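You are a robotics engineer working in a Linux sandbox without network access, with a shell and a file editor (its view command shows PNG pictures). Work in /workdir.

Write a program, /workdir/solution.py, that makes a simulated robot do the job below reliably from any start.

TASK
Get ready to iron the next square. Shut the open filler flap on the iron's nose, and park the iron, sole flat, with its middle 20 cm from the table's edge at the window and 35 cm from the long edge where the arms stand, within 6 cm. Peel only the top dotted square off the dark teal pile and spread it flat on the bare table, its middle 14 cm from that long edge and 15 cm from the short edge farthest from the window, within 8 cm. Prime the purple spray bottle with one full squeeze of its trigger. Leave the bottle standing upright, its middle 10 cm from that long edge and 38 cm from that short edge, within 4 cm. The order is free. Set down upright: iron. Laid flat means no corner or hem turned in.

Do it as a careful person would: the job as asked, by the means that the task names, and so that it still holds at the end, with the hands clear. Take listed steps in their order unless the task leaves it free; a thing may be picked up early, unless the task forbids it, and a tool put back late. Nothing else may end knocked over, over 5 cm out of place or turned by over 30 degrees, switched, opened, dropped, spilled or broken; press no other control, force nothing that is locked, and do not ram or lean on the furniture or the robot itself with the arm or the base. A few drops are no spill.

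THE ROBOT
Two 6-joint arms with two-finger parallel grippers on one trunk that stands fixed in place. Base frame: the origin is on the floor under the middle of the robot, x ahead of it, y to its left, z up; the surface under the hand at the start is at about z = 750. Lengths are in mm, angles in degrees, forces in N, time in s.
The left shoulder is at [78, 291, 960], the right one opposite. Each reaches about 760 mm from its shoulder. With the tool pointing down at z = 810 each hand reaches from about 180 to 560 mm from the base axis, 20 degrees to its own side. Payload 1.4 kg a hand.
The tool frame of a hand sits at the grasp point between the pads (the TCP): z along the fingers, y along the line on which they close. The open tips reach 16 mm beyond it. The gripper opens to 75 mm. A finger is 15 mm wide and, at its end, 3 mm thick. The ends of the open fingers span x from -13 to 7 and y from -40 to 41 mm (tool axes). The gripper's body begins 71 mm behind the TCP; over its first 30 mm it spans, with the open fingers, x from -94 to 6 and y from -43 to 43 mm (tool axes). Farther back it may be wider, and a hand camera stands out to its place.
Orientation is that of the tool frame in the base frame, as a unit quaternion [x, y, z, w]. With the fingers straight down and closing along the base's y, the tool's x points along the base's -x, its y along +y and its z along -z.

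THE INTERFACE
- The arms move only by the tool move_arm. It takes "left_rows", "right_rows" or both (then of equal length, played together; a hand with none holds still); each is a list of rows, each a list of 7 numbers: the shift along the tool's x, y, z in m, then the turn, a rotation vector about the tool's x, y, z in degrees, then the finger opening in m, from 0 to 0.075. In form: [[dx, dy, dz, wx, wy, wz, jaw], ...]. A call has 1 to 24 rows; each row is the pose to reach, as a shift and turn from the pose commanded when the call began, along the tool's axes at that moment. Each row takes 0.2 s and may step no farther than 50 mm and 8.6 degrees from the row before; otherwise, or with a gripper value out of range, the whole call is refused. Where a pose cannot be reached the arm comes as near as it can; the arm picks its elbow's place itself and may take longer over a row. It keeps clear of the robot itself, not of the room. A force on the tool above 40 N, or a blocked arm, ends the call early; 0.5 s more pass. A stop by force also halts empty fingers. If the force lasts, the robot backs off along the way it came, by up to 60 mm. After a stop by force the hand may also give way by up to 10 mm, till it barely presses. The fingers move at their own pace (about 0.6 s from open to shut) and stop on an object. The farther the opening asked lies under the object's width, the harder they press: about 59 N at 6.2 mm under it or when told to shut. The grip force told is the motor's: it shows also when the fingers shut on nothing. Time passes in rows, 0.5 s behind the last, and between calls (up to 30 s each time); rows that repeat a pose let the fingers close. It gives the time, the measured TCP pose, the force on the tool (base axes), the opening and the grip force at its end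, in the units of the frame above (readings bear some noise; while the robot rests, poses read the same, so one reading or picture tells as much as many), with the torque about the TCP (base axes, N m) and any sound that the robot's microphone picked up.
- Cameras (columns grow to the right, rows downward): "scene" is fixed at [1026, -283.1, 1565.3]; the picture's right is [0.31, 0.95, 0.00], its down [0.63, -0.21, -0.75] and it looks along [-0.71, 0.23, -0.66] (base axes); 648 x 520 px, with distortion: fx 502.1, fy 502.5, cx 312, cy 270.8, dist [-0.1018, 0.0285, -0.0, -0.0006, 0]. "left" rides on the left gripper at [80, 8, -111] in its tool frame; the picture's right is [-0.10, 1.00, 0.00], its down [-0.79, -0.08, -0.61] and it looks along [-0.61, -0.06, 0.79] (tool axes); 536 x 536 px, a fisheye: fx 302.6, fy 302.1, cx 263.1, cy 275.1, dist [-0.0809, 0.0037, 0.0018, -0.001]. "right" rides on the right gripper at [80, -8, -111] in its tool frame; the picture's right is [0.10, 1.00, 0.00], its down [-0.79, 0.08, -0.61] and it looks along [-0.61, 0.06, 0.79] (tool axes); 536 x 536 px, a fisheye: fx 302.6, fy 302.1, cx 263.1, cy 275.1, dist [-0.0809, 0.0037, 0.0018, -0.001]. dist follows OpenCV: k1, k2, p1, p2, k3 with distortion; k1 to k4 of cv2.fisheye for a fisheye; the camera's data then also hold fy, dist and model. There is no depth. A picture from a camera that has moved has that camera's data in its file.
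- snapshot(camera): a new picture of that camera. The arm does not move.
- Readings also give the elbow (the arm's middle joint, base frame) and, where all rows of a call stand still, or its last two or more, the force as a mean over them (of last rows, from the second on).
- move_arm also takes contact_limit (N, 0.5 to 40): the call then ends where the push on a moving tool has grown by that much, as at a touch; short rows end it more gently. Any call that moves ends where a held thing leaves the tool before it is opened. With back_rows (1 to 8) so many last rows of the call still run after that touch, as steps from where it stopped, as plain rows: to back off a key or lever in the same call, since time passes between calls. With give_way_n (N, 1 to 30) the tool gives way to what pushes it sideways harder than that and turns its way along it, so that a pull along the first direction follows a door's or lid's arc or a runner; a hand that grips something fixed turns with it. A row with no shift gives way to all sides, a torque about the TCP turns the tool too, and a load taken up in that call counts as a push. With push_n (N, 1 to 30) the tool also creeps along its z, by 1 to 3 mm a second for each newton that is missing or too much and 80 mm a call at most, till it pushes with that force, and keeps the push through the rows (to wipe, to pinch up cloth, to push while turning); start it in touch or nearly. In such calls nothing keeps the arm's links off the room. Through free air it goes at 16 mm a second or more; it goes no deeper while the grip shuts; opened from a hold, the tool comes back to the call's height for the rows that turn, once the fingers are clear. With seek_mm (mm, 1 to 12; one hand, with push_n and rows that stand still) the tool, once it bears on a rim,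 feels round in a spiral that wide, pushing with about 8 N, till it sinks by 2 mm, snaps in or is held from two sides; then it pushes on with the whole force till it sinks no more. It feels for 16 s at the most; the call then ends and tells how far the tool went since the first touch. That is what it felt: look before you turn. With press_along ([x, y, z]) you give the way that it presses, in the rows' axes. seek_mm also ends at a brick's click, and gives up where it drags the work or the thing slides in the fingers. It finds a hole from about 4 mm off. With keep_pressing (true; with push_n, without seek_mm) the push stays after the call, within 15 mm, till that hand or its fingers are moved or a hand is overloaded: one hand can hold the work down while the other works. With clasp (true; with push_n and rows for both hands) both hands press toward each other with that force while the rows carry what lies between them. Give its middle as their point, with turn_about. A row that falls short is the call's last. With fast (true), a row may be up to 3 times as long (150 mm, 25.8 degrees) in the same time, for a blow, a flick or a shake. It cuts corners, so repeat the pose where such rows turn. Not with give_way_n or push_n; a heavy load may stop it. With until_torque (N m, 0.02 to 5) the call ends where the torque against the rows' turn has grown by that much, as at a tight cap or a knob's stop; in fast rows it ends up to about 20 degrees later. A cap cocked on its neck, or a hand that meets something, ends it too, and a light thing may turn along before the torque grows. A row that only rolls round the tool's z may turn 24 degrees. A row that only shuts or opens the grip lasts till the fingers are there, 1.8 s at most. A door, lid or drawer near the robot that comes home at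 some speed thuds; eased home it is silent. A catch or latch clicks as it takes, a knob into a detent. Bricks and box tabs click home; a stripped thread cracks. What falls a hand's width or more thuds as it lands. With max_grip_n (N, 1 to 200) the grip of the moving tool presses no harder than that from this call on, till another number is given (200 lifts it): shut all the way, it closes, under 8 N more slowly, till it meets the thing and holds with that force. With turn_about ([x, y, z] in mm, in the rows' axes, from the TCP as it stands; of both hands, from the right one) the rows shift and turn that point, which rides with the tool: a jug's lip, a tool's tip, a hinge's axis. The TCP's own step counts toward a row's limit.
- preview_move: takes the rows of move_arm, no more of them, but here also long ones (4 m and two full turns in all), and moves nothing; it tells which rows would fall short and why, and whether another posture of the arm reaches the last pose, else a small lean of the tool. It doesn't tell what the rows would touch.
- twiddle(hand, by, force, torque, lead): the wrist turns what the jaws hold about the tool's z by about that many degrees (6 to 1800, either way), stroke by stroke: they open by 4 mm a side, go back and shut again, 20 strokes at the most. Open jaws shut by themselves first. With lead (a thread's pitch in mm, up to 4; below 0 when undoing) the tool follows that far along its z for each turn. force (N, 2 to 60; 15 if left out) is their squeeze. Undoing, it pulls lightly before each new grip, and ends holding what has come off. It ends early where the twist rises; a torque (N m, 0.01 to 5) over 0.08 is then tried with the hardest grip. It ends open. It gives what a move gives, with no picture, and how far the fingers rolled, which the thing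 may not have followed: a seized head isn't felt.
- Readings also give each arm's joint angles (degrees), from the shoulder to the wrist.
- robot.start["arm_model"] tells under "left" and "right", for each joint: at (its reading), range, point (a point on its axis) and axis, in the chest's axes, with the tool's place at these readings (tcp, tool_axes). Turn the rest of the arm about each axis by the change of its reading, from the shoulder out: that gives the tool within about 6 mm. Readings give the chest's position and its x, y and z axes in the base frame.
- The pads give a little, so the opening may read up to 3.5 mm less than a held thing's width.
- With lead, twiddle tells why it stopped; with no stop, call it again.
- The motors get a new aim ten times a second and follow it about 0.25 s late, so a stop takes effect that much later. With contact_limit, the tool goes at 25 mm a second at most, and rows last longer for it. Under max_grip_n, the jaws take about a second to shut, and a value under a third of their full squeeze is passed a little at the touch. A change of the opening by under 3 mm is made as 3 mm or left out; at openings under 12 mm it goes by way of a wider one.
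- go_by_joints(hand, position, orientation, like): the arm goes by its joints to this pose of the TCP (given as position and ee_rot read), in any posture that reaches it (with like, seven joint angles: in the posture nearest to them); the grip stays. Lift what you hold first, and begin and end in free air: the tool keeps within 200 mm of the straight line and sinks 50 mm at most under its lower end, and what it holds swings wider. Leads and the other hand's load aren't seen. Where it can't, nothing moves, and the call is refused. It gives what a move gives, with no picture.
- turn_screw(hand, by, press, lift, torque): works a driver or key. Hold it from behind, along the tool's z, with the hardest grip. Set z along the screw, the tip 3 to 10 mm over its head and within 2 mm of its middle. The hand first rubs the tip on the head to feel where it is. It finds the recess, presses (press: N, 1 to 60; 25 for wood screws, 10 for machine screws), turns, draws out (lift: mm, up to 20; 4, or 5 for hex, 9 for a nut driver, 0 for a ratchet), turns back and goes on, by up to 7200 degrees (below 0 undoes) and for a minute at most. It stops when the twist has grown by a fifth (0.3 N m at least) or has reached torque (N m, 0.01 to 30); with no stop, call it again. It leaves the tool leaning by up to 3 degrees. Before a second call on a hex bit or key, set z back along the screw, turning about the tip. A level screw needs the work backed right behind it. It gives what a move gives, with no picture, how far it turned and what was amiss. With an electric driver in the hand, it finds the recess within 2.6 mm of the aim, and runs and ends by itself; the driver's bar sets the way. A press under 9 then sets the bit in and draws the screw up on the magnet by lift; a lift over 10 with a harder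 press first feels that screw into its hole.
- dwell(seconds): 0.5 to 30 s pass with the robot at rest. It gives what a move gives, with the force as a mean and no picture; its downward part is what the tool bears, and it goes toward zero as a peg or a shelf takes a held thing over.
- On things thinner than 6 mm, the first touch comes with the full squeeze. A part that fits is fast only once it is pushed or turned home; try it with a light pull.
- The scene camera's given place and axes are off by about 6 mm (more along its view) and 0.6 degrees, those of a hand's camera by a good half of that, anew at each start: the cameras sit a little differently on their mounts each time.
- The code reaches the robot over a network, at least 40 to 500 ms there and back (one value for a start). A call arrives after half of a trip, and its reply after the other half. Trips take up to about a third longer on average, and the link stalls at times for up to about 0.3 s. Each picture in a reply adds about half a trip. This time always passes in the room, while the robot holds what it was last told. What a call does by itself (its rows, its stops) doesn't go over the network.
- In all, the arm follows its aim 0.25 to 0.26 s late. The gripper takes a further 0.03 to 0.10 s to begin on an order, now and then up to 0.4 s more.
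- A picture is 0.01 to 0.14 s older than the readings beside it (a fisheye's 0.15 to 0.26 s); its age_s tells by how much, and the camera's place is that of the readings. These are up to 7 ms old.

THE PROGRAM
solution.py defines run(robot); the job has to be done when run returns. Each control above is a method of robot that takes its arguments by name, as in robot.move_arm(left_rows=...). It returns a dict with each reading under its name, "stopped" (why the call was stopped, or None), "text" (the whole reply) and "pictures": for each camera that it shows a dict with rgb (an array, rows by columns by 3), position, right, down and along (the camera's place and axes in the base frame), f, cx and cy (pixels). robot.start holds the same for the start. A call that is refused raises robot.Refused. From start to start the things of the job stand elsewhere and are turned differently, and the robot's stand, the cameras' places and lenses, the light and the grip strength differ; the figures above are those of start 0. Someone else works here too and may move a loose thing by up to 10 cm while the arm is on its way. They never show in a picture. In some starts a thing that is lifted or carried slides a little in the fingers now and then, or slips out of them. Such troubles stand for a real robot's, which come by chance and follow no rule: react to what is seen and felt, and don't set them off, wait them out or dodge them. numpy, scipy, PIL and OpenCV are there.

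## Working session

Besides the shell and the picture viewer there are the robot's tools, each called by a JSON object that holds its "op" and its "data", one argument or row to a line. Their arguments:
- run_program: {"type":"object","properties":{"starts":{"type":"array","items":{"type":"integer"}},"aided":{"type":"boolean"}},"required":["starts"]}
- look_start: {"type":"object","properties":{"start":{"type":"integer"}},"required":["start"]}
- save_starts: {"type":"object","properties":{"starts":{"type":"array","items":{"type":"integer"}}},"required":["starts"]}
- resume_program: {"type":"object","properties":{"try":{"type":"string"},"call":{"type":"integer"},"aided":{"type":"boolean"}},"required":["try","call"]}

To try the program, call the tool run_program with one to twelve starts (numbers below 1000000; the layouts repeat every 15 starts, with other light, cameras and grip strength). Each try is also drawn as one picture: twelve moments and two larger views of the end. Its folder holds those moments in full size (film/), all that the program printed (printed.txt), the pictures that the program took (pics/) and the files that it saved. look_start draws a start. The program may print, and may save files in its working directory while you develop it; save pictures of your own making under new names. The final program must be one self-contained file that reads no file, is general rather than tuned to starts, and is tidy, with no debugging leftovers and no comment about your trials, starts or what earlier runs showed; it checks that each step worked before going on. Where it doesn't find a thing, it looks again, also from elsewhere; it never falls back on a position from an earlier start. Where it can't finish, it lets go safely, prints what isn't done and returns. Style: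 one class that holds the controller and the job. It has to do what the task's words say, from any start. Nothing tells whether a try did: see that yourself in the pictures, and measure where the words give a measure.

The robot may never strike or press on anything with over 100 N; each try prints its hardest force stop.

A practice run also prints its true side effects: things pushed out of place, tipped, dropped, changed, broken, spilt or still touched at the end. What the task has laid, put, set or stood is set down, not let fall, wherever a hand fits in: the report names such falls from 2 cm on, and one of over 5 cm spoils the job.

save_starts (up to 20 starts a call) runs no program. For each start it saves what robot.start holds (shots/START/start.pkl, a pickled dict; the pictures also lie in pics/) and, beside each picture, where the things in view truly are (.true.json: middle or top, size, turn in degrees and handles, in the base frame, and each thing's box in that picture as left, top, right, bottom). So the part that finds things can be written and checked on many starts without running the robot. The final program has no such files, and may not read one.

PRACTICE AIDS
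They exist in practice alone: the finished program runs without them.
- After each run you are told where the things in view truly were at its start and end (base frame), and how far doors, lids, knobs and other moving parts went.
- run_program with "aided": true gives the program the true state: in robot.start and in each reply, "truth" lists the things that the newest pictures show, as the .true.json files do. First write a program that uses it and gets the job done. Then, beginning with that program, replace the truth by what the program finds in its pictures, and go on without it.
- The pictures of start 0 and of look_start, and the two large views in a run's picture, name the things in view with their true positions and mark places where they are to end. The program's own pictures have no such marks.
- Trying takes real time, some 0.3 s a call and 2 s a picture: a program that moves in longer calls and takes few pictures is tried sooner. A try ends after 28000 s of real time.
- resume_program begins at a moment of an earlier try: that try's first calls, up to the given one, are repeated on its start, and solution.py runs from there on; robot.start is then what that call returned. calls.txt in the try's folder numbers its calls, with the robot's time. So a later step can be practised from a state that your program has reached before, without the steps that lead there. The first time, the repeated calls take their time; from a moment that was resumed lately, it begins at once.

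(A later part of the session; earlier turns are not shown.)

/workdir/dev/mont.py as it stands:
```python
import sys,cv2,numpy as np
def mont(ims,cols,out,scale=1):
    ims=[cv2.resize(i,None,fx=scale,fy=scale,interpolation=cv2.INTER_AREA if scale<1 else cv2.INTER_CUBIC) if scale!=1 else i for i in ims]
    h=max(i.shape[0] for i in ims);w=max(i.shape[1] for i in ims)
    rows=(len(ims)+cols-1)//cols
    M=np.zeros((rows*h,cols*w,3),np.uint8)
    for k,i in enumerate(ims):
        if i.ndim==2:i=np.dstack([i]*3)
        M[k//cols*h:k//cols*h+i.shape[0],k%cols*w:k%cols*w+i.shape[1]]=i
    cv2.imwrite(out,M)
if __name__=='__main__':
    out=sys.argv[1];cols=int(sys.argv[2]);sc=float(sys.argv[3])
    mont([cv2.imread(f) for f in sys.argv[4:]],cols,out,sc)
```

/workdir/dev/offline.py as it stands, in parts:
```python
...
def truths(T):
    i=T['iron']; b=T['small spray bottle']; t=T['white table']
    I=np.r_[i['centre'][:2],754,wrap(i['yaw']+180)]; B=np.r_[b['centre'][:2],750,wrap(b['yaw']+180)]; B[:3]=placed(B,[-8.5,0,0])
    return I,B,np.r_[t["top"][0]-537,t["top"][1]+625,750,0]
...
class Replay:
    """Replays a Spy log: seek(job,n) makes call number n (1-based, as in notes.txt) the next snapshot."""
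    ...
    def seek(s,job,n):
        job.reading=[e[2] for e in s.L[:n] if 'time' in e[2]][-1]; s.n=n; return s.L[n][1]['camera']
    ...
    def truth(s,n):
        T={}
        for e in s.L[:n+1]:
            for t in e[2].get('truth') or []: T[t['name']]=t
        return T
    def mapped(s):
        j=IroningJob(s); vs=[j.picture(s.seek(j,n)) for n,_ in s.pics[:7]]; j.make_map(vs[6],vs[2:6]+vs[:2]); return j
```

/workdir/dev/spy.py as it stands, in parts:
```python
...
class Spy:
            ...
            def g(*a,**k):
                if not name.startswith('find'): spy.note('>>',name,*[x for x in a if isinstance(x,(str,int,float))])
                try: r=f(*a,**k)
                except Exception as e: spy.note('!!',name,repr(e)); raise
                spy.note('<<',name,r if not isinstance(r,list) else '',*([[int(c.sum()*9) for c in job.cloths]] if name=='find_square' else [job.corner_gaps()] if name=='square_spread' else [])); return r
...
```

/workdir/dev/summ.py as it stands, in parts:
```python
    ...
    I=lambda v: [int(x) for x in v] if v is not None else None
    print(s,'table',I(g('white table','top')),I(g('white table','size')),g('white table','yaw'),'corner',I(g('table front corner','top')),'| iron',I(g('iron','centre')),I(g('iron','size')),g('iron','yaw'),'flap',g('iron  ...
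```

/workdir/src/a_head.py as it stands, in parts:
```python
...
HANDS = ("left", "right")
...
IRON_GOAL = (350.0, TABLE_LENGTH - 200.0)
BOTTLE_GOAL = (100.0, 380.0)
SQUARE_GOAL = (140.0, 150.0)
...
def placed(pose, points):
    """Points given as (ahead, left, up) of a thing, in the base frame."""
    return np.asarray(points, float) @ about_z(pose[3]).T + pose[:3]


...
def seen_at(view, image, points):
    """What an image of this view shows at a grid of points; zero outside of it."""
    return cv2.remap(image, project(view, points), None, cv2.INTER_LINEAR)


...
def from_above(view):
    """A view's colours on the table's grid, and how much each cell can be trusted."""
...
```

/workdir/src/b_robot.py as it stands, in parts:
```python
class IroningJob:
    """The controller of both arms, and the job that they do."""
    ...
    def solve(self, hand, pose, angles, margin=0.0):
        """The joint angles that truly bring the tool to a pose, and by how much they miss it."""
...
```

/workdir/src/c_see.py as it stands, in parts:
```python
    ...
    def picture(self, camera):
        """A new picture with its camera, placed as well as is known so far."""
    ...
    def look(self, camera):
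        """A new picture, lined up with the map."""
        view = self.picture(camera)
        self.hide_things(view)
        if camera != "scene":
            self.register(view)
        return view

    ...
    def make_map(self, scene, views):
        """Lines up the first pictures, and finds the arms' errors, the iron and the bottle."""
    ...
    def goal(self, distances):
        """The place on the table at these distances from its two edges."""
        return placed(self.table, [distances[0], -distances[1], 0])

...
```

View /workdir/runs/012_start35/film.png

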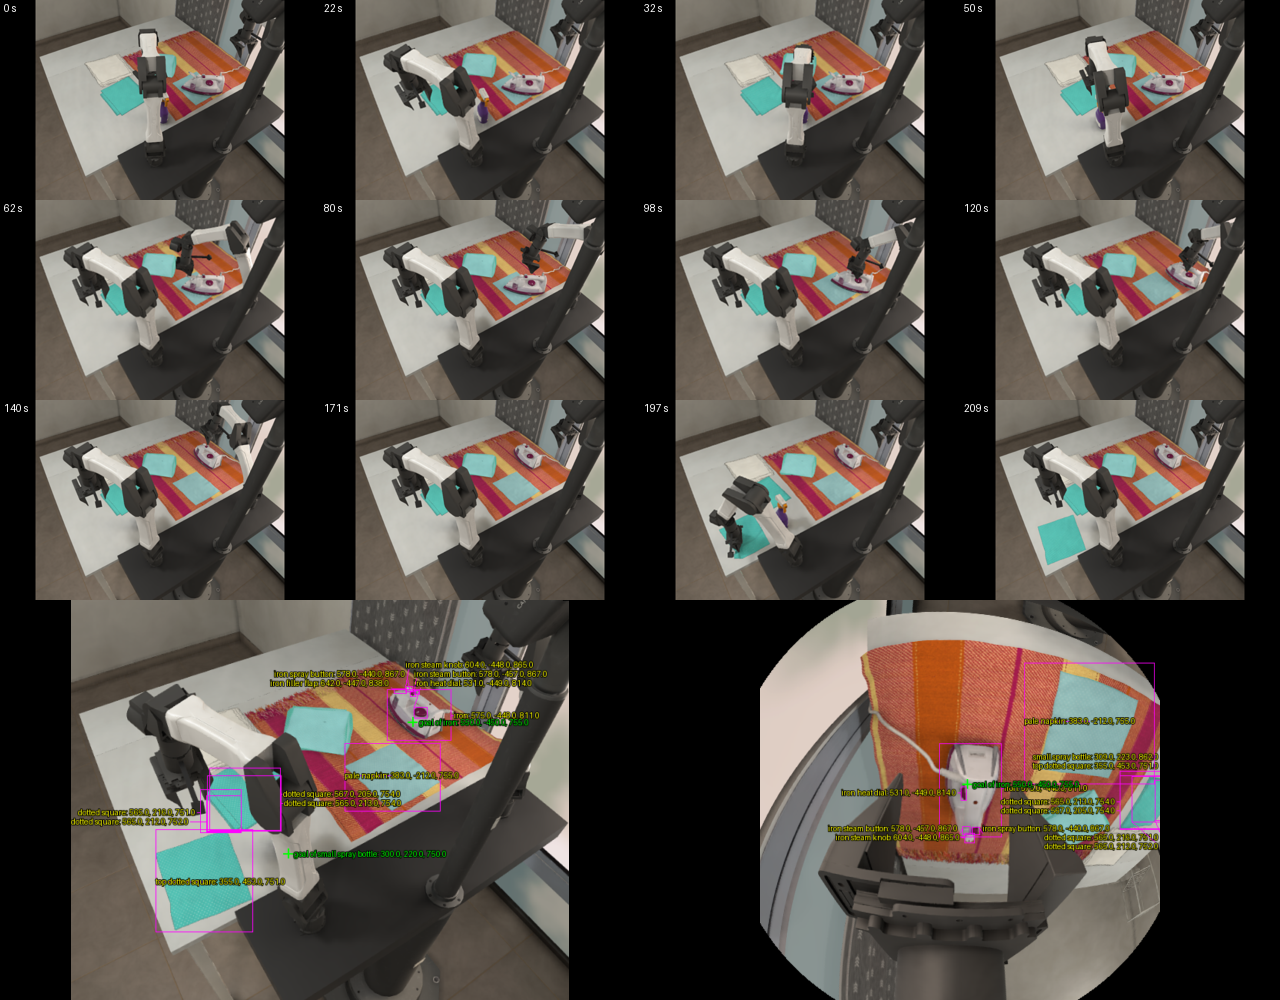

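```bash
cd /workdir && cat dev/offline.py; cat dev/t19.py; ls dev; ls runs/012_start35/pics | head -20; sed -n 1,24p runs/012_start35/notes.txt | cut -c1-200; grep -h "<< find_table" runs/01[012]_*/notes.txt | wc -l; for r in runs/01[012]_*; do echo $r $(grep -h "<< find_table" $r/notes.txt); done
```

```text
import sys,pickle,time; sys.path.insert(0,'/workdir/dev')
from mont import mont
exec(''.join(open(f'/workdir/src/{f}').read() for f in sorted(__import__('os').listdir('/workdir/src')) if f.endswith('.py')))
np.set_printoptions(precision=1,suppress=True,linewidth=200)
class Fake:
    class Refused(Exception): pass
    def __init__(s,run):
        s.L=pickle.load(open(f'/workdir/runs/{run}/log.pkl','rb')); s.start=s.L[0][1]; s.T={}
        for e in s.L:
            for t in e[1].get('truth',[]): s.T.setdefault(t['name'],t)
    def at(s,job,tag,cam=None,nth=0):
        cur={}
        for e in s.L:
            if 'time' in e[1]: cur=e[1]
            if (e[0]==tag or e[0]=='snap '+tag) and e[1]['pictures']:
                if nth: nth-=1; continue
                job.reading=cur; s.cur=e[1]; return cam or list(e[1]['pictures'])[0]
    def snapshot(s,camera): return s.cur
def draw(v,items,crop=None):
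    im=np.clip(v.rgb/ v.rgb.reshape(-1,3).mean(0)*110,0,255).astype(np.uint8)[...,::-1].copy(); im=cv2.resize(im,None,fx=2,fy=2); allp=[]
    for shape,pose in items:
        if pose is None: continue
        for pts,k in shape:
            uv=(project(v,placed(pose,pts))+.25)*2; allp.append(uv); cv2.polylines(im,[cv2.convexHull(np.round(np.clip(uv,-3000,3000)*16).astype(np.int32))],True,(0,255,0),1,cv2.LINE_AA,4)
    if crop:
        P=np.concatenate(allp); c=np.clip((P.min(0)+P.max(0))/2-crop/2,0,np.array(im.shape[1::-1])-crop).astype(int); im=im[c[1]:c[1]+crop,c[0]:c[0]+crop]
    return im
def truths(T):
    i=T['iron']; b=T['small spray bottle']; t=T['white table']
    I=np.r_[i['centre'][:2],754,wrap(i['yaw']+180)]; B=np.r_[b['centre'][:2],750,wrap(b['yaw']+180)]; B[:3]=placed(B,[-8.5,0,0])
    return I,B,np.r_[t["top"][0]-537,t["top"][1]+625,750,0]
def diff(a,b):
    if a is None: return None
    return np.r_[about_z(b[3]).T[:2]@(a-b)[:3],wrap(a[3]-b[3])]
class Replay:
    """Replays a Spy log: seek(job,n) makes call number n (1-based, as in notes.txt) the next snapshot."""
    class Refused(Exception): pass
    def __init__(s,run):
        s.L=pickle.load(open(f'/workdir/runs/{run}/log.pkl','rb')); s.start=s.L[0][2]; s.n=0; s.T={}
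        for e in s.L:
            for t in e[2].get('truth') or []: s.T.setdefault(t['name'],t)
        s.pics=[(n,e[1]['camera']) for n,e in enumerate(s.L) if e[0]=='snapshot']
    def seek(s,job,n):
        job.reading=[e[2] for e in s.L[:n] if 'time' in e[2]][-1]; s.n=n; return s.L[n][1]['camera']
    def snapshot(s,camera): return s.L[s.n][2]
    def truth(s,n):
        T={}
        for e in s.L[:n+1]:
            for t in e[2].get('truth') or []: T[t['name']]=t
        return T
    def mapped(s):
        j=IroningJob(s); vs=[j.picture(s.seek(j,n)) for n,_ in s.pics[:7]]; j.make_map(vs[6],vs[2:6]+vs[:2]); return j
# regression: redo every find_* of the logged runs; errors vs truth, minus the map's offset at the table corner
from offline import *
import glob,os,re
from multiprocessing import Pool
def one(run):
    r=Replay(run); j=r.mapped(); I,B,Tb=truths(r.T); o=[f"{run} table{(j.table-Tb)[[0,1,3]]} map i{diff(j.iron,I)} b{diff(j.bottle,B)}"]; pics=[]; t0=time.time(); nf=0
    notes=open(f'runs/{run}/notes.txt').read(); notes=notes[notes.index('<< survey'):]; res={'iron':[],'bottle':[],'square':[]}
    for l in notes.split('\n'):
        m=re.match(r'#(\d+) pic',l)
        if m: pics.append(int(m.group(1)))
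        elif l.startswith('#'): pics=[]
        elif l.startswith('<< shut_flap True'): j.flap_shut=True
        elif l.startswith('<< find_') and pics:
            thing=l.split()[1][5:]
            if len(res[thing])>=(3 if thing!='bottle' else 9): continue
            vs=[j.look(r.seek(j,n)) for n in pics[-2:]]; T=r.truth(pics[-1]); I,B,_=truths(T); keep=j.bottle; j.bottle=None if 'noprior' in os.environ and thing=='bottle' else keep; p=getattr(j,'find_'+thing)(vs); j.bottle=keep; nf+=1
            if p is None: res[thing].append('None'); continue
            setattr(j,thing,p)
            if thing=='square': res[thing].append(f"{(p[:2]-T['top dotted square']['centre'][:2]).round().astype(int)}{[round(c.sum()*9/1000) for c in j.cloths]}{'ok' if j.square_spread() else ''}")
            else:
                t=I if thing=='iron' else B; res[thing].append(str(np.r_[p[:2]-t[:2],wrap(p[3]-t[3]),p[2]-750].round().astype(int))+(f'{np.divide(*shape_fit(vs,BOTTLE,p)):.2f}' if thing=='bottle' else ''))
    return re.sub(r' +',' ','\n   '.join(o+[k[0]+' '+' '.join(v) for k,v in res.items()]))+f' ({(time.time()-t0)/max(nf,1):.1f}s)'
if __name__=='__main__':
    with Pool(2) as p:
        for l in p.imap(one,[os.path.basename(x) for a in sys.argv[1:] for x in sorted(glob.glob('runs/'+a))]): print(l,flush=True)
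brief.py
build.sh
cam.py
e1.py
e2.py
e3.py
e4.py
explib.py
mk.sh
mont.py
offline.py
reach.py
rect.py
reg.py
spy.py
sq.py
src_v1
src_v2
summ.py
t1.py
t10.py
t11.py
t12.py
t13.py
t14.py
t15.py
t16.py
t17.py
t18.py
t19.py
t2.py
t20.py
t21.py
t22.py
t23.py
t24.py
t25.py
t3.py
t4.py
t5.py
t6.py
t7.py
t8.py
t9.py
x1.py
x2.py
x3.py
x4.py
000_left.json
000_left.png
000_right.json
000_right.png
000_scene.json
000_scene.png
001_left.json
001_left.png
002_right.json
002_right.png
005_left.json
005_left.png
008_left.json
008_left.png
011_right.json
011_right.png
014_right.json
014_right.png
015_scene.json
015_scene.png
>> survey
#1 pic left er flap 78.5; iron [353, -227, 813] h55 tilt0; top [566, 207, 755] z759.0 open1.0; bottle [286, 108, 862] h167 tilt0
#2 pic right er flap 78.5; iron [353, -227, 813] h55 tilt0; top [566, 207, 755] z759.0 open1.0; bottle [286, 108, 862] h167 tilt0
#3 t2 l n3 [ 310.8  130.3 1034.8   -0.2   12.9] miss [ 0.  1. -0. -0. -0.] F [ 3. -1.  3.] w 75.0 0  
#4 t3 l n4 [ 331.   198.9 1039.1    0.    14.9] miss [ 1. -1. -1.  0. -0.] F [ 2. -1.  2.] w 75.0 0  
#5 pic left er flap 78.5; iron [353, -227, 813] h55 tilt0; top [566, 207, 755] z759.0 open1.0; bottle [286, 108, 862] h167 tilt0
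#6 t6 l n8 [ 328.3  420.7 1041.5    0.2   15.7] miss [-2.  1.  2.  0.  1.] F [-3. -2. -3.] w 75.0 0  
#7 pic left er flap 78.5; iron [353, -227, 813] h55 tilt0; top [566, 207, 755] z759.0 open1.0; bottle [286, 108, 862] h167 tilt0
#8 t7 r n3 [ 274.1 -443.7 1030.8   -0.5   10.9] miss [-1.  1. -2. -0. -1.] F [2. 0. 0.] w 75.0 0  
#9 t10 r n10 [ 327.9 -150.6 1031.2   10.3   15.7] miss [-2. -1.  1.  0.  1.] F [-1. -2. -1.] w 75.0 0  
#10 pic right er flap 78.5; iron [353, -227, 813] h55 tilt0; top [566, 207, 755] z759.0 open1.0; bottle [286, 108, 862] h167 tilt0
#11 t13 r n11 [ 331.1 -478.7 1020.    -0.2   10.2] miss [ 1.  1.  0. -0.  0.] F [-2.  2. -2.] w 75.0 0  
#12 pic right er flap 78.5; iron [353, -227, 813] h55 tilt0; top [566, 207, 755] z759.0 open1.0; bottle [286, 108, 862] h167 tilt0
#13 pic scene er flap 78.5; iron [353, -227, 813] h55 tilt0; top [566, 207, 755] z759.0 open1.0; bottle [286, 108, 862] h167 tilt0
<< find_iron [ 356.8 -228.4  753.    54.6]
<< find_bottle None
<< find_table [178.2 596.3 750.    2.5]
<< survey None
>> place_bottle
#14 pic left er flap 78.5; iron [353, -227, 813] h55 tilt0; top [566, 207, 755] z759.0 open1.0; bottle [286, 108, 862] h167 tilt0
#15 pic scene er flap 78.5; iron [353, -227, 813] h55 tilt0; top [566, 207, 755] z759.0 open1.0; bottle [286, 108, 862] h167 tilt0
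<< find_bottle [288.1 105.7 746.2 168.4]
#16 t26 l n10 [ 288.6  104.7 1010.7  -11.6    9.8] miss [ 0. -1. -2. -0. -0.] F [-2.  2. -2.] w 75.0 0  
#17 pic left er flap 78.5; iron [353, -227, 813] h55 tilt0; top [566, 207, 755] z759.0 open1.0; bottle [286, 108, 862] h167 tilt0
22
runs/010_start15 << find_table [156.4 550.8 750. 1. ]
runs/010_start16 << find_table [248. 654. 750. 0.]
runs/010_start17 << find_table [195.3 604.3 750. -0.5]
runs/010_start18 << find_table [240.7 608.1 750. 0.5]
runs/010_start19 << find_table [192. 556. 750. 0.]
runs/010_start22 << find_table [157.3 602.7 750. -0.5]
runs/010_start24 << find_table [203.8 660.2 750. -0.5]
runs/010_start29 << find_table [205.2 600.2 750. -0.5]
runs/011_start19 << find_table [192. 556. 750. 0.]
runs/011_start20 << find_table [170.1 608.7 750. 1.5]
runs/011_start22 << find_table [157.3 602.7 750. -0.5]
runs/011_start23 << find_table [196. 602. 750. 0.]
runs/011_start25 << find_table [195.3 606.3 750. -0.5]
runs/011_start29 << find_table [205.2 600.2 750. -0.5]
runs/012_start19 << find_table [192. 556. 750. 0.]
runs/012_start22 << find_table [157.3 602.7 750. -0.5]
runs/012_start23 << find_table [196. 602. 750. 0.]
runs/012_start29 << find_table [205.2 600.2 750. -0.5]
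runs/012_start31 << find_table [246. 656. 750. 0.]
runs/012_start33 << find_table [242.7 608.1 750. 0.5]
runs/012_start35 << find_table [178.2 596.3 750. 2.5]
runs/012_start42 << find_table [196.3 649.7 750. 0.5]
```

```bash
cd /workdir && cat dev/mont.py | head -20; cat > dev/t26.py <<'E'
from offline import *
run=sys.argv[1]
r=Replay(run); j=IroningJob(r); vs=[j.picture(r.seek(j,n)) for n,_ in r.pics[:7]]; j.make_map(vs[6],vs[2:6]+vs[:2])
I,B,Tb=truths(r.truth(10**6) if 'white table' not in r.T else r.T)
print(j.table,Tb,j.scene_error[:3]*57.3,j.scene_error[3:], vs[6].read_place)
for h in HANDS: e=j.arms[h].errors; print(h,np.degrees(e[:9]),e[9:12],np.degrees(e[12:15]),e[15:])
ims=[]
G=np.stack(np.meshgrid(np.arange(60,960,3.),np.arange(-800,780,3.),[750.],indexing='ij'),-1)[:,:,0].astype(np.float32)
def px(p): return (int((p[1]+800)/3),int((p[0]-60)/3))
for v in [vs[6]]+vs[:6]:
    im=seen_at(v,np.ascontiguousarray(v.rgb[...,::-1]),G).copy()
    for T,c in ((Tb,(0,255,0)),(j.table,(0,0,255))):
        cv2.polylines(im,[np.array([px(placed(T,p)) for p in ([700,0,0],[0,0,0],[0,-1250,0])])],False,c,1)
    ims.append(im[::-1,::-1])
ims.append(cv2.resize(vs[6].rgb[...,::-1],ims[0].shape[1::-1]))
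cv2.imwrite('out/a.png',np.vstack([np.hstack(ims[k:k+2]) for k in range(0,8,2)]))
E
python3 dev/t26.py 012_start35
```

```text
import sys,cv2,numpy as np
def mont(ims,cols,out,scale=1):
    ims=[cv2.resize(i,None,fx=scale,fy=scale,interpolation=cv2.INTER_AREA if scale<1 else cv2.INTER_CUBIC) if scale!=1 else i for i in ims]
    h=max(i.shape[0] for i in ims);w=max(i.shape[1] for i in ims)
    rows=(len(ims)+cols-1)//cols
    M=np.zeros((rows*h,cols*w,3),np.uint8)
    for k,i in enumerate(ims):
        if i.ndim==2:i=np.dstack([i]*3)
        M[k//cols*h:k//cols*h+i.shape[0],k%cols*w:k%cols*w+i.shape[1]]=i
    cv2.imwrite(out,M)
if __name__=='__main__':
    out=sys.argv[1];cols=int(sys.argv[2]);sc=float(sys.argv[3])
    mont([cv2.imread(f) for f in sys.argv[4:]],cols,out,sc)
[178.2 596.3 750.    2.5] [200. 600. 750.   0.] [-0.4  0.9  1.6] [-8.9 -7.8 -4.1] [-265.9  499.8 1696.2]
left [-0.5  1.   0.6  6.  -0.6  3.4  0.2 -0.2  0. ] [5.2 1.9 1. ] [-0.5 -0.6 -0.1] [ 1.7  0.4 -0.4]
right [ 1.2 -0.6  0.9 -0.3 -0.8  2.4 -0.   0.   0. ] [-3.9 -2.  -2. ] [ 0.1 -0.   0.1] [ 1.  -0.2 -3.1]
```

View /workdir/out/a.png

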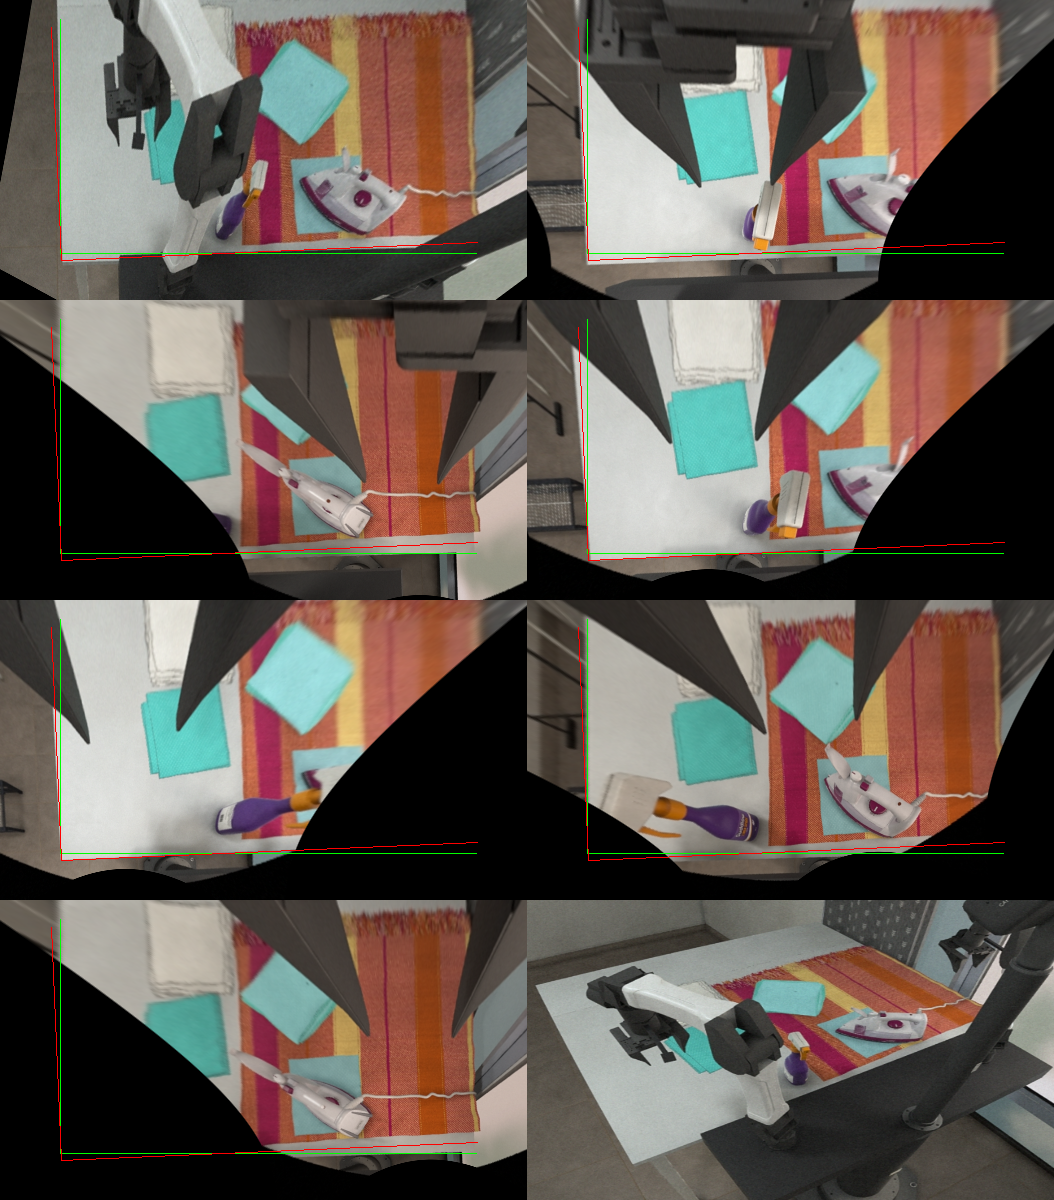

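```bash
cd /workdir && cat > dev/t27.py <<'E'
from offline import *
import offline
run=sys.argv[1]
r=Replay(run); j=IroningJob(r); vs=[j.picture(r.seek(j,n)) for n,_ in r.pics[:7]]
lu=offline.line_up
def show(v): return f"{v.camera[0]} {np.degrees(v.error[:3])} {v.error[3:]}"
def l2(views,expected,spread,reference=None,scales=(3,3,2,2,1.2,1.2,1.2)):
    if len(views)==1:
        a=show(views[0]); o=lu(views,expected,spread,reference,scales); print(a,'->',show(views[0])); return o
    for s in scales:
        o=lu(views,expected,spread,reference,(s,)); e=np.concatenate([v.error for v in views])-expected
        print(s,'chi2 %.0f'%(e@np.linalg.solve(spread,e)),' | '.join(show(v) for v in views[:4]))
    return o
offline.line_up=l2
j.make_map(vs[6],vs[2:6]+vs[:2]); print(j.table,j.bottle,j.iron)
ims=[]
for v in [vs[6]]+vs[:6]:
    c,w=from_above(v); im=np.dstack([128-c[...,1]*90,128-c[...,0]*60+c[...,1]*40,128+c[...,0]*60+c[...,1]*40]).clip(0,255).astype(np.uint8)*(w>0)[...,None]
    ims.append(im[::-1,::-1])
c,w=j.map; ims.append((np.dstack([128-c[...,1]*90,128-c[...,0]*60+c[...,1]*40,128+c[...,0]*60+c[...,1]*40]).clip(0,255).astype(np.uint8)*(w>0)[...,None])[::-1,::-1])
cv2.imwrite('out/a.png',np.vstack([np.hstack(ims[k:k+2]) for k in range(0,8,2)]))
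E
python3 dev/t27.py 012_start35;  python3 dev/t27.py 011_start20 | tail -16; python3 dev/t27.py 012_start35 >/dev/null
```

```text
l [ 7.5 -3.   0. ] [0. 0. 0.] -> l [ 6.9 -1.8  1.1] [3.2 0.6 3.8]
l [-4.5  0.   4.5] [0. 0. 0.] -> l [-3.   0.4  3.2] [ 6.4  5.2 17.4]
r [ 1.5  0.  -3. ] [0. 0. 0.] -> r [ 1.5  0.  -3.4] [ 0.  -1.5  2.3]
r [ 1.5 -1.5 -4.5] [0. 0. 0.] -> r [ 1.1 -1.  -3.4] [-1.4 -0.9  1.9]
l [6.  4.5 1.5] [0. 0. 0.] -> l [4.9 5.9 1.3] [3.9 9.8 4.2]
r [ 0.  -1.5 -3. ] [0. 0. 0.] -> r [ 0.6 -0.9 -3.5] [ 0.  -0.6  0.5]
4 chi2 911 s [-0.7  0.8  1.5] [ -4.  -15.1 -21.3] | l [4.6 2.7 3.3] [-3.5  5.2  1.8] | l [-3.6  3.4  3.3] [-6.4 -6.8  3.9] | r [ 1.   0.7 -1.2] [-12.1   4.2  -2.9]
4 chi2 559 s [-0.6  1.   1.6] [ -4.9 -14.5 -16.3] | l [3.6 4.2 4. ] [-6.   7.6 -1. ] | l [-3.7  4.3  3.5] [-9.8 -8.8  0.8] | r [ 1.1  0.8 -0.9] [-14.4   5.6  -2.9]
3 chi2 397 s [-0.6  1.1  1.7] [ -6.1 -13.6 -13.2] | l [3.  4.9 4.3] [-8.8  9.5 -2.5] | l [-3.9  4.9  3.7] [-11.9  -9.5  -0.8] | r [ 1.1  0.7 -0.8] [-15.4   6.2  -2.8]
3 chi2 297 s [-0.5  1.1  1.7] [ -7.2 -11.6  -9.6] | l [2.7 5.3 4.4] [-11.4  10.5  -3.5] | l [-3.9  5.2  3.8] [-13.8 -10.   -1.9] | r [ 1.1  0.7 -0.8] [-15.5   6.4  -2.3]
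2 chi2 236 s [-0.5  1.   1.7] [ -8.3 -11.1  -8.3] | l [2.5 5.6 4.4] [-13.2  11.3  -4.3] | l [-4.   5.4  3.9] [-15.1 -10.4  -2.7] | r [ 1.1  0.6 -0.8] [-15.5   6.7  -2.1]
2 chi2 194 s [-0.5  1.   1.7] [ -8.7 -10.   -6.8] | l [2.3 5.8 4.4] [-14.9  11.8  -4.7] | l [-4.1  5.5  3.9] [-16.3 -10.5  -3.1] | r [ 1.2  0.5 -0.9] [-15.2   6.8  -1.7]
1.2 chi2 164 s [-0.4  1.   1.6] [-8.8 -9.5 -5.8] | l [2.2 5.9 4.3] [-15.7  12.   -5.5] | l [-4.2  5.6  3.9] [-17.1 -10.5  -3.7] | r [ 1.2  0.5 -0.9] [-14.9   6.8  -1.6]
1.2 chi2 142 s [-0.4  0.9  1.6] [-8.8 -8.7 -4.8] | l [2.1 6.  4.3] [-16.5  12.3  -6. ] | l [-4.2  5.6  3.9] [-17.8 -10.4  -4.1] | r [ 1.2  0.5 -1. ] [-14.5   6.8  -1.3]
1.2 chi2 126 s [-0.4  0.9  1.6] [-8.9 -7.8 -4.1] | l [2.1 6.1 4.2] [-17.2  12.4  -6.4] | l [-4.2  5.6  3.8] [-18.5 -10.3  -4.4] | r [ 1.2  0.5 -1. ] [-14.1   6.7  -1. ]
l [2.1 6.1 4.2] [-17.2  12.4  -6.4] -> l [2.1 5.8 4.3] [-18.4  11.3 -10.2]
l [-4.2  5.6  3.8] [-18.5 -10.3  -4.4] -> l [-4.2  5.5  4. ] [-21.  -12.2  -4.8]
r [ 1.2  0.5 -1. ] [-14.1   6.7  -1. ] -> r [ 1.3  0.5 -1.1] [-13.7   6.2  -0.5]
r [ 0.9 -0.4 -0.9] [-1.8  8.9  0.4] -> r [ 0.9 -0.5 -1. ] [-1.8  8.7  0.1]
l [4.1 6.6 3.7] [-19.8  14.8  -2.2] -> l [4.1 6.6 3.8] [-19.9  14.7  -2.2]
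r [ 0.5 -0.5 -1.1] [-1.8  7.1  0. ] -> r [ 0.5 -0.6 -1.2] [-2.2  6.9 -0.6]
[178.2 596.3 750.    2.5] None [ 356.8 -228.4  753.    54.6]
4 chi2 124 s [-0.2  0.   1.1] [ 5.7 14.7 -4.2] | l [4.3 7.8 3.6] [ -9.    9.4 -10.8] | l [-3.6  7.3  3.4] [-11.4  -7.8  -6.7] | r [ 1.7  0.3 -1.3] [-10.7  11.8   1.8]
4 chi2 84 s [-0.1 -0.1  1.3] [ 6.  12.6 -3.7] | l [3.4 7.9 3.7] [-10.2  13.8 -10.1] | l [-3.9  7.2  3.5] [-13.   -6.2  -6.9] | r [ 1.7  0.  -1.2] [-11.9  10.7   1.9]
3 chi2 72 s [-0.  -0.1  1.3] [ 5.3 11.4 -3.2] | l [3.  7.9 3.7] [-11.1  15.8  -9.7] | l [-3.9  7.1  3.6] [-14.   -5.6  -6.9] | r [ 1.7 -0.1 -1.1] [-12.2  10.3   1.7]
3 chi2 66 s [-0.  -0.2  1.3] [ 5.4 10.7 -3. ] | l [2.7 7.9 3.6] [-11.8  17.6  -9.2] | l [-4.   7.1  3.5] [-14.7  -5.   -6.7] | r [ 1.7 -0.2 -1. ] [-12.6   9.8   1.6]
2 chi2 63 s [-0.  -0.2  1.3] [ 4.3 10.6 -2.6] | l [2.6 7.9 3.5] [-12.1  18.9  -9.1] | l [-4.   7.1  3.5] [-15.2  -4.3  -6.8] | r [ 1.7 -0.2 -1. ] [-12.7   9.6   1.5]
2 chi2 62 s [-0.  -0.2  1.3] [ 3.7 10.5 -2.2] | l [2.4 8.  3.5] [-12.3  20.   -8.9] | l [-4.   7.   3.4] [-15.6  -3.7  -6.9] | r [ 1.7 -0.3 -0.9] [-12.8   9.4   1.4]
1.2 chi2 60 s [-0.  -0.3  1.3] [ 2.7 10.3 -1.9] | l [2.4 8.  3.4] [-12.4  20.6  -8.9] | l [-4.1  7.   3.4] [-15.8  -3.3  -6.9] | r [ 1.7 -0.2 -0.9] [-12.7   9.3   1.4]
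1.2 chi2 60 s [-0.  -0.3  1.3] [ 2.3 10.2 -1.7] | l [2.3 8.  3.4] [-12.5  21.   -8.9] | l [-4.1  7.   3.3] [-15.9  -3.   -7. ] | r [ 1.7 -0.2 -0.9] [-12.7   9.3   1.4]
1.2 chi2 59 s [-0.  -0.3  1.3] [ 2.1 10.1 -1.6] | l [2.3 8.  3.3] [-12.5  21.3  -9. ] | l [-4.1  7.   3.3] [-15.9  -2.7  -7.1] | r [ 1.7 -0.2 -0.9] [-12.7   9.2   1.4]
l [2.3 8.  3.3] [-12.5  21.3  -9. ] -> l [2.2 7.9 3.3] [-13.   21.4  -9.9]
l [-4.1  7.   3.3] [-15.9  -2.7  -7.1] -> l [-4.1  6.9  3.3] [-16.2  -2.8  -7.7]
r [ 1.7 -0.2 -0.9] [-12.7   9.2   1.4] -> r [ 1.7 -0.2 -0.9] [-12.8   9.5   1.5]
r [ 1.2 -1.3 -1.1] [-2.   8.8  0.1] -> r [ 1.1 -1.3 -1.1] [-1.9  9.1  0.4]
l [3.8 7.3 3.6] [-8.  24.4 -2.8] -> l [3.7 7.3 3.6] [-7.9 24.8 -3.1]
r [ 0.8 -1.4 -1.3] [-2.7  7.7 -0.6] -> r [ 0.8 -1.4 -1.3] [-2.8  7.7 -0.7]
[170.1 608.7 750.    1.5] [284.4 103.9 761.9 170.5] [ 344.8 -222.1  753.    55.9]
```

View /workdir/out/a.png

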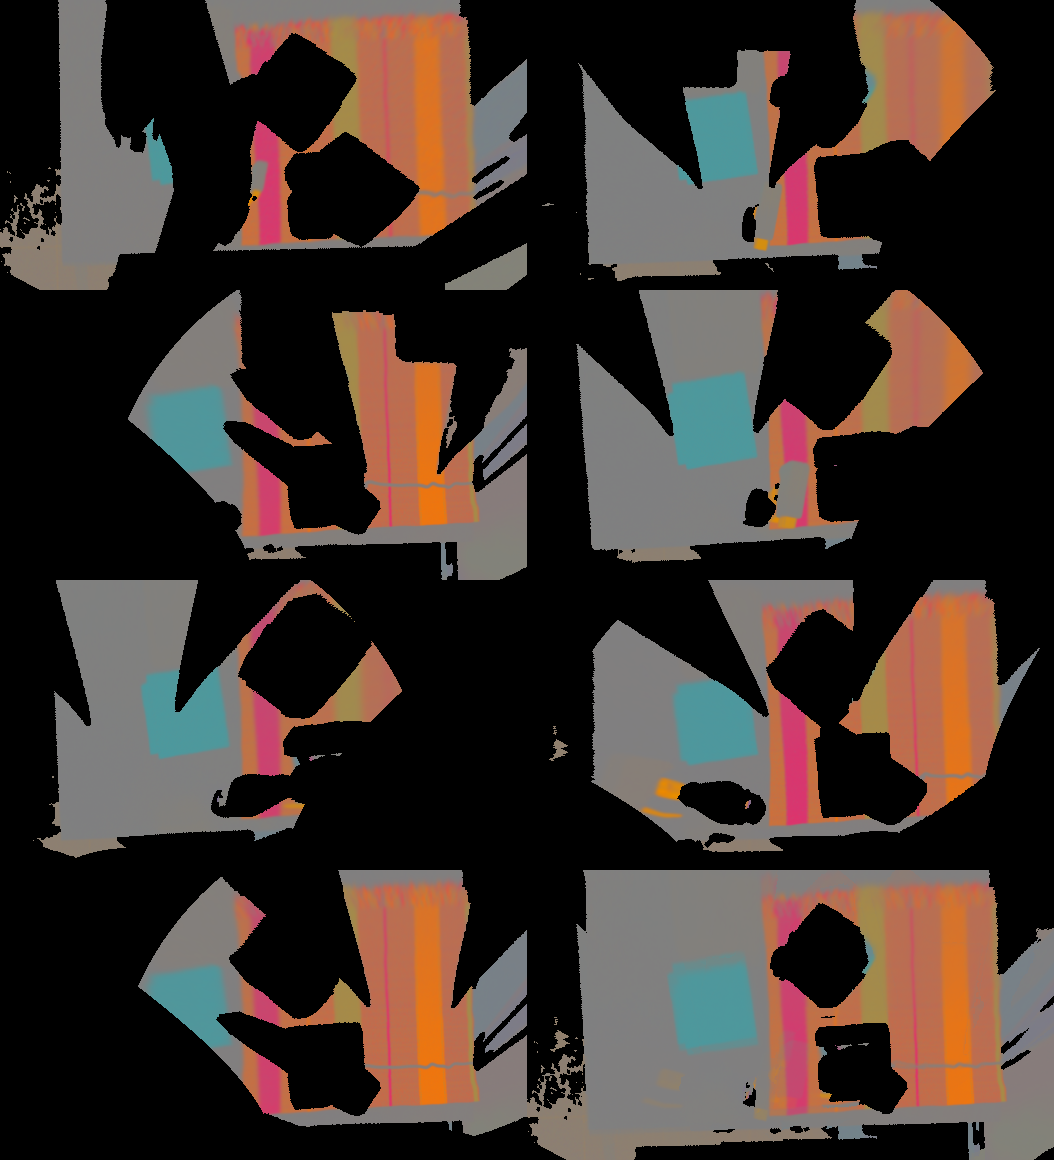

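```bash
cd /workdir && cp -r src dev/src_v3 && cat > dev/t28.py <<'E'
# benchmark of the survey: error of "offset from goal" at the last look at each thing
from offline import *
import offline,glob,os,re
from multiprocessing import Pool
RUNS='009_start2 009_start5 009_start7 009_start8 009_start10 009_start11 009_start12 009_start14 010_start15 010_start16 010_start17 010_start18 010_start24 011_start20 011_start25 012_start19 012_start22 012_start23 012_start29 012_start31 012_start33 012_start35 012_start42'.split()
def one(run):
    r=Replay(run); t0=time.time(); j=r.mapped(); dt=time.time()-t0
    c=r.truth(10**6)['table front corner']['top'] if 'top' in r.truth(10**6)['table front corner'] else None
    Tb=np.r_[c[0]-140,c[1]+150,750,0]
    first=(j.iron is not None, j.bottle is not None)
    errs={h:np.degrees(j.arms[h].errors[:6]) for h in HANDS}
    notes=open(f'runs/{run}/notes.txt').read(); notes=notes[notes.index('<< survey'):]; pics=[]; calls=[]
    for l in notes.split('\n'):
        m=re.match(r'#(\d+) pic',l)
        if m: pics.append(int(m.group(1)))
        elif l.startswith('#'): pics=[]
        elif l.startswith('<< find_') and pics: calls.append((l.split()[1][5:],pics[-2:]))
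    want={t:[k for k,(u,_) in enumerate(calls) if u==t] for t in('iron','bottle','square')}
    want={want['iron'][-1],want['bottle'][1],*want['square'][-1:]}
    j.flap_shut=True; out={'square':np.zeros(2)}
    for k,(thing,pics) in enumerate(calls):
        if k>max(want): break
        T=r.truth(pics[-1]); T.setdefault('white table',{'top':[0,0]}); I,B,_=truths(T); j.iron,j.bottle=I,B
        vs=[j.look(r.seek(j,n)) for n in (pics if k in want else pics[:1])]
        if k in want:
            j.iron=j.bottle=None; p=getattr(j,'find_'+thing)(vs)
            t=dict(iron=I,bottle=B,square=np.array(T['top dotted square']['centre']))[thing]; g=dict(iron=IRON_GOAL,bottle=BOTTLE_GOAL,square=SQUARE_GOAL)[thing]
            out[thing]=np.full(2,99.) if p is None else (p[:2]-j.goal(g)[:2])-(t[:2]-placed(Tb,[g[0],-g[1],0])[:2])
    f=lambda a:str(np.round(a).astype(int))
    return re.sub(r' +',' ',f"{run[4:]} tab{(j.table-Tb)[[0,1,3]]} sc{np.degrees(j.scene_error[:3])} i{f(out['iron'])} b{f(out['bottle'])} s{f(out['square'])} L{errs['left']} R{errs['right']} {'' if all(first) else first} {dt:.0f}s"),np.r_[out['iron'],out['bottle'],out['square'],(j.table-Tb)[[0,1,3]]]
if __name__=='__main__':
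    A=[]
    with Pool(2) as p:
        for l,a in p.imap(one,[x for x in sys.argv[1:] if x!='-q'] or RUNS):
            if '-q' not in sys.argv or np.abs(a[:6]).max()>16: print(l,flush=True)
            A.append(a)
    A=np.array(A); print('mean',A.mean(0),'\nstd',A.std(0),'\nmax',np.abs(A).max(0))
E
export OMP_NUM_THREADS=1 OPENBLAS_NUM_THREADS=1; time python3 dev/t28.py
```

```text
start2 tab[-1.4 4.6 -1. ] sc[-0.5 0.1 -0.3] i[11 1] b[ 4 -4] s[ 0 -5] L[ 0.4 -0.4 0.3 1. -0.2 -0.9] R[-0.2 0.2 0.1 2.8 0.2 0.8] 10s
start5 tab[-26.6 7.1 1. ] sc[0.5 1. 0.7] i[4 1] b[ 4 -3] s[ 4 -3] L[-1.4 1. 0.1 7. -0.6 1.5] R[ 0.9 -0.6 0.7 -0.3 -1. 2.3] 9s
start7 tab[8. 4. 0.] sc[ 0.6 0.2 -0.1] i[-5 2] b[-9 -1] s[-14 -4] L[ 0.6 -0.5 0.2 0.5 2.5 -1.2] R[ 0.6 0. 0.2 -0.2 1.5 3.8] 10s
start8 tab[-6. 2. 0.] sc[0.2 0.5 0.4] i[ 4 -6] b[ 2 -3] s[ 3 -4] L[-0.4 -0.3 -0.1 1.9 -1.6 0.8] R[-0.1 0. 0. 1.2 0.2 -4.4] 10s
start10 tab[-2.7 6.3 -0.5] sc[-0.2 0.1 -0.1] i[ 6 -4] b[ 2 -2] s[ 1 -1] L[ 0.5 -0.1 -0.2 1.8 1.3 -4.2] R[-0.3 0.2 0. 2.7 0.5 2.4] 10s
start11 tab[-4.8 0.3 -0.5] sc[ 0.4 -0.1 -0.4] i[ 5 -1] b[ 1 -2] s[ 2 -2] L[-1. -0.6 0.2 1.7 -4.3 1. ] R[-0. 0.3 0. 3.8 1. 0.4] 10s
start12 tab[-5.7 7.7 0.5] sc[-0.1 0.2 0.5] i[ 8 -2] b[ 3 -4] s[ 1 -2] L[-1.3 0.1 -0.2 1.2 -1.6 -0.3] R[ 0.3 -0.5 -0.1 -1.9 -1.2 -1.6] 9s
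start14 tab[ 5.3 2.2 -0.5] sc[-0.1 -0.3 -0.3] i[ 4 -1] b[0 0] s[ 0 -3] L[-0.1 -0.6 0.2 -0.8 -0.6 0.8] R[-0.2 -0.2 -0.2 1.1 0.5 2.8] 9s
start15 tab[6.4 0.8 1. ] sc[ 0.2 -0. 0.7] i[-8 -5] b[-5 1] s[-2 1] L[ 0.2 -0. -0.6 0.1 2.2 -0.5] R[ 1.2 -0.2 -0.6 -3.2 1.7 -2.3] 10s
start16 tab[-2. 4. 0.] sc[-0. -0.1 -0. ] i[7 0] b[ 3 -3] s[ 2 -3] L[-0.7 -0.1 -0.1 1. -1.3 0.9] R[ 0.2 -0.4 0.2 -1.4 1. 3.1] 10s
start17 tab[-4.7 4.3 -0.5] sc[ 0.1 -0.3 -0.5] i[ 6 -3] b[ 4 -4] s[ 1 -4] L[ 0.4 -0.6 0.3 0.9 -0.1 -0.9] R[-0.3 0.2 0.3 2.7 -0.1 0.2] 9s
start18 tab[-9.3 8.1 0.5] sc[-0. -0. 0.8] i[ 7 -3] b[ 3 -5] s[ 3 -4] L[ 0. 0.4 -0.2 2.6 1.5 -2. ] R[ 0.7 -0.5 0.1 -1.1 -0.3 0.2] 9s
start24 tab[ 3.8 10.2 -0.5] sc[ 0.3 0.5 -0.3] i[12 -4] b[ 4 -6] s[ 2 -5] L[ 0.1 -0.4 -0.2 -0.4 1. -0.5] R[-0.3 0.2 -0.3 -0.4 -1.1 1. ] 10s
start20 tab[-29.9 8.7 1.5] sc[-0. -0.3 1.3] i[ 2 -6] b[ 1 -5] s[0 0] L[-1.8 0.9 0.5 6.9 -0.7 1.5] R[ 0.9 -0.5 0.3 -0.3 -1.1 2.2] 10s
start25 tab[-4.7 6.3 -0.5] sc[-0. -0.1 0. ] i[ 7 -3] b[ 4 -4] s[0 0] L[ 0.6 -0.3 -0. 1.7 1.4 -3.7] R[-0.1 0.3 0.1 2.8 0.7 2.5] 9s
start19 tab[-8. 6. 0.] sc[0.1 0.1 0.2] i[10 -2] b[ 3 -3] s[ 0 -3] L[-0.4 -0.1 0.4 1.9 -0.4 -2.2] R[ 1. -0.2 0.2 0.2 1. -1.2] 9s
start22 tab[ 7.3 2.7 -0.5] sc[0.6 0.6 0. ] i[ 2 -6] b[-2 -1] s[-1 0] L[ 0.9 -0.2 -0.5 0.8 2.3 -1.4] R[ 1. -1.8 0.4 -0.3 3.1 5.1] 10s
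start23 tab[-4. 2. 0.] sc[-0.3 0.3 0.3] i[ 2 -3] b[ 0 -3] s[ 1 -4] L[-0.5 -0.1 -0.1 1.9 -1.6 0.3] R[-0.2 -0. -0.1 1.2 -0.2 -4.1] 10s
start29 tab[ 5.2 0.2 -0.5] sc[ 0.2 -0.2 -0.1] i[4 2] b[ 0 -1] s[-1 -2] L[ 0.1 -0.5 0.2 -0.9 -0.5 1. ] R[-0.1 -0.2 0. 0.9 0.5 2.8] 9s
start31 tab[-4. 6. 0.] sc[-0.4 -0.5 0.4] i[7 3] b[ 4 -9] s[-1 -6] L[ 0.2 0.9 -0.4 1. -0.4 1.8] R[ 0.7 -0.4 0.6 -1.6 1.1 3.4] 9s
start33 tab[-7.3 8.1 0.5] sc[-0.3 0.3 0.4] i[ 5 -1] b[ 1 -4] s[ 2 -2] L[-0.2 0.4 -0.2 2.6 1.2 -2.1] R[ 0.6 -0.5 0.1 -1.2 -0.6 -0.2] 9s
start35 tab[-21.8 -3.7 2.5] sc[-0.4 0.9 1.6] i[-30 4] b[99 99] s[-12 -3] L[-0.5 1. 0.6 6. -0.6 3.4] R[ 1.2 -0.6 0.9 -0.3 -0.8 2.4] (True, False) 9s
start42 tab[-3.7 -0.3 0.5] sc[ 0.3 -0.3 0.6] i[0 4] b[1 1] s[-1 -1] L[-0.8 -0.1 0.2 0.9 -1.3 0.2] R[ 0.3 -0.4 0.3 -2.1 -1.3 -1.7] 9s
mean [ 3.  -1.3  5.5  1.5 -0.5 -2.6 -4.8  4.3  0.1] 
std [ 8.3  3.1 20.2 20.9  4.2  1.7  9.7  3.4  0.8] 
max [29.9  6.3 99.  99.  14.2  6.4 29.9 10.2  2.5]
real	2m49.784s
user	5m17.003s
sys	0m6.087s
```

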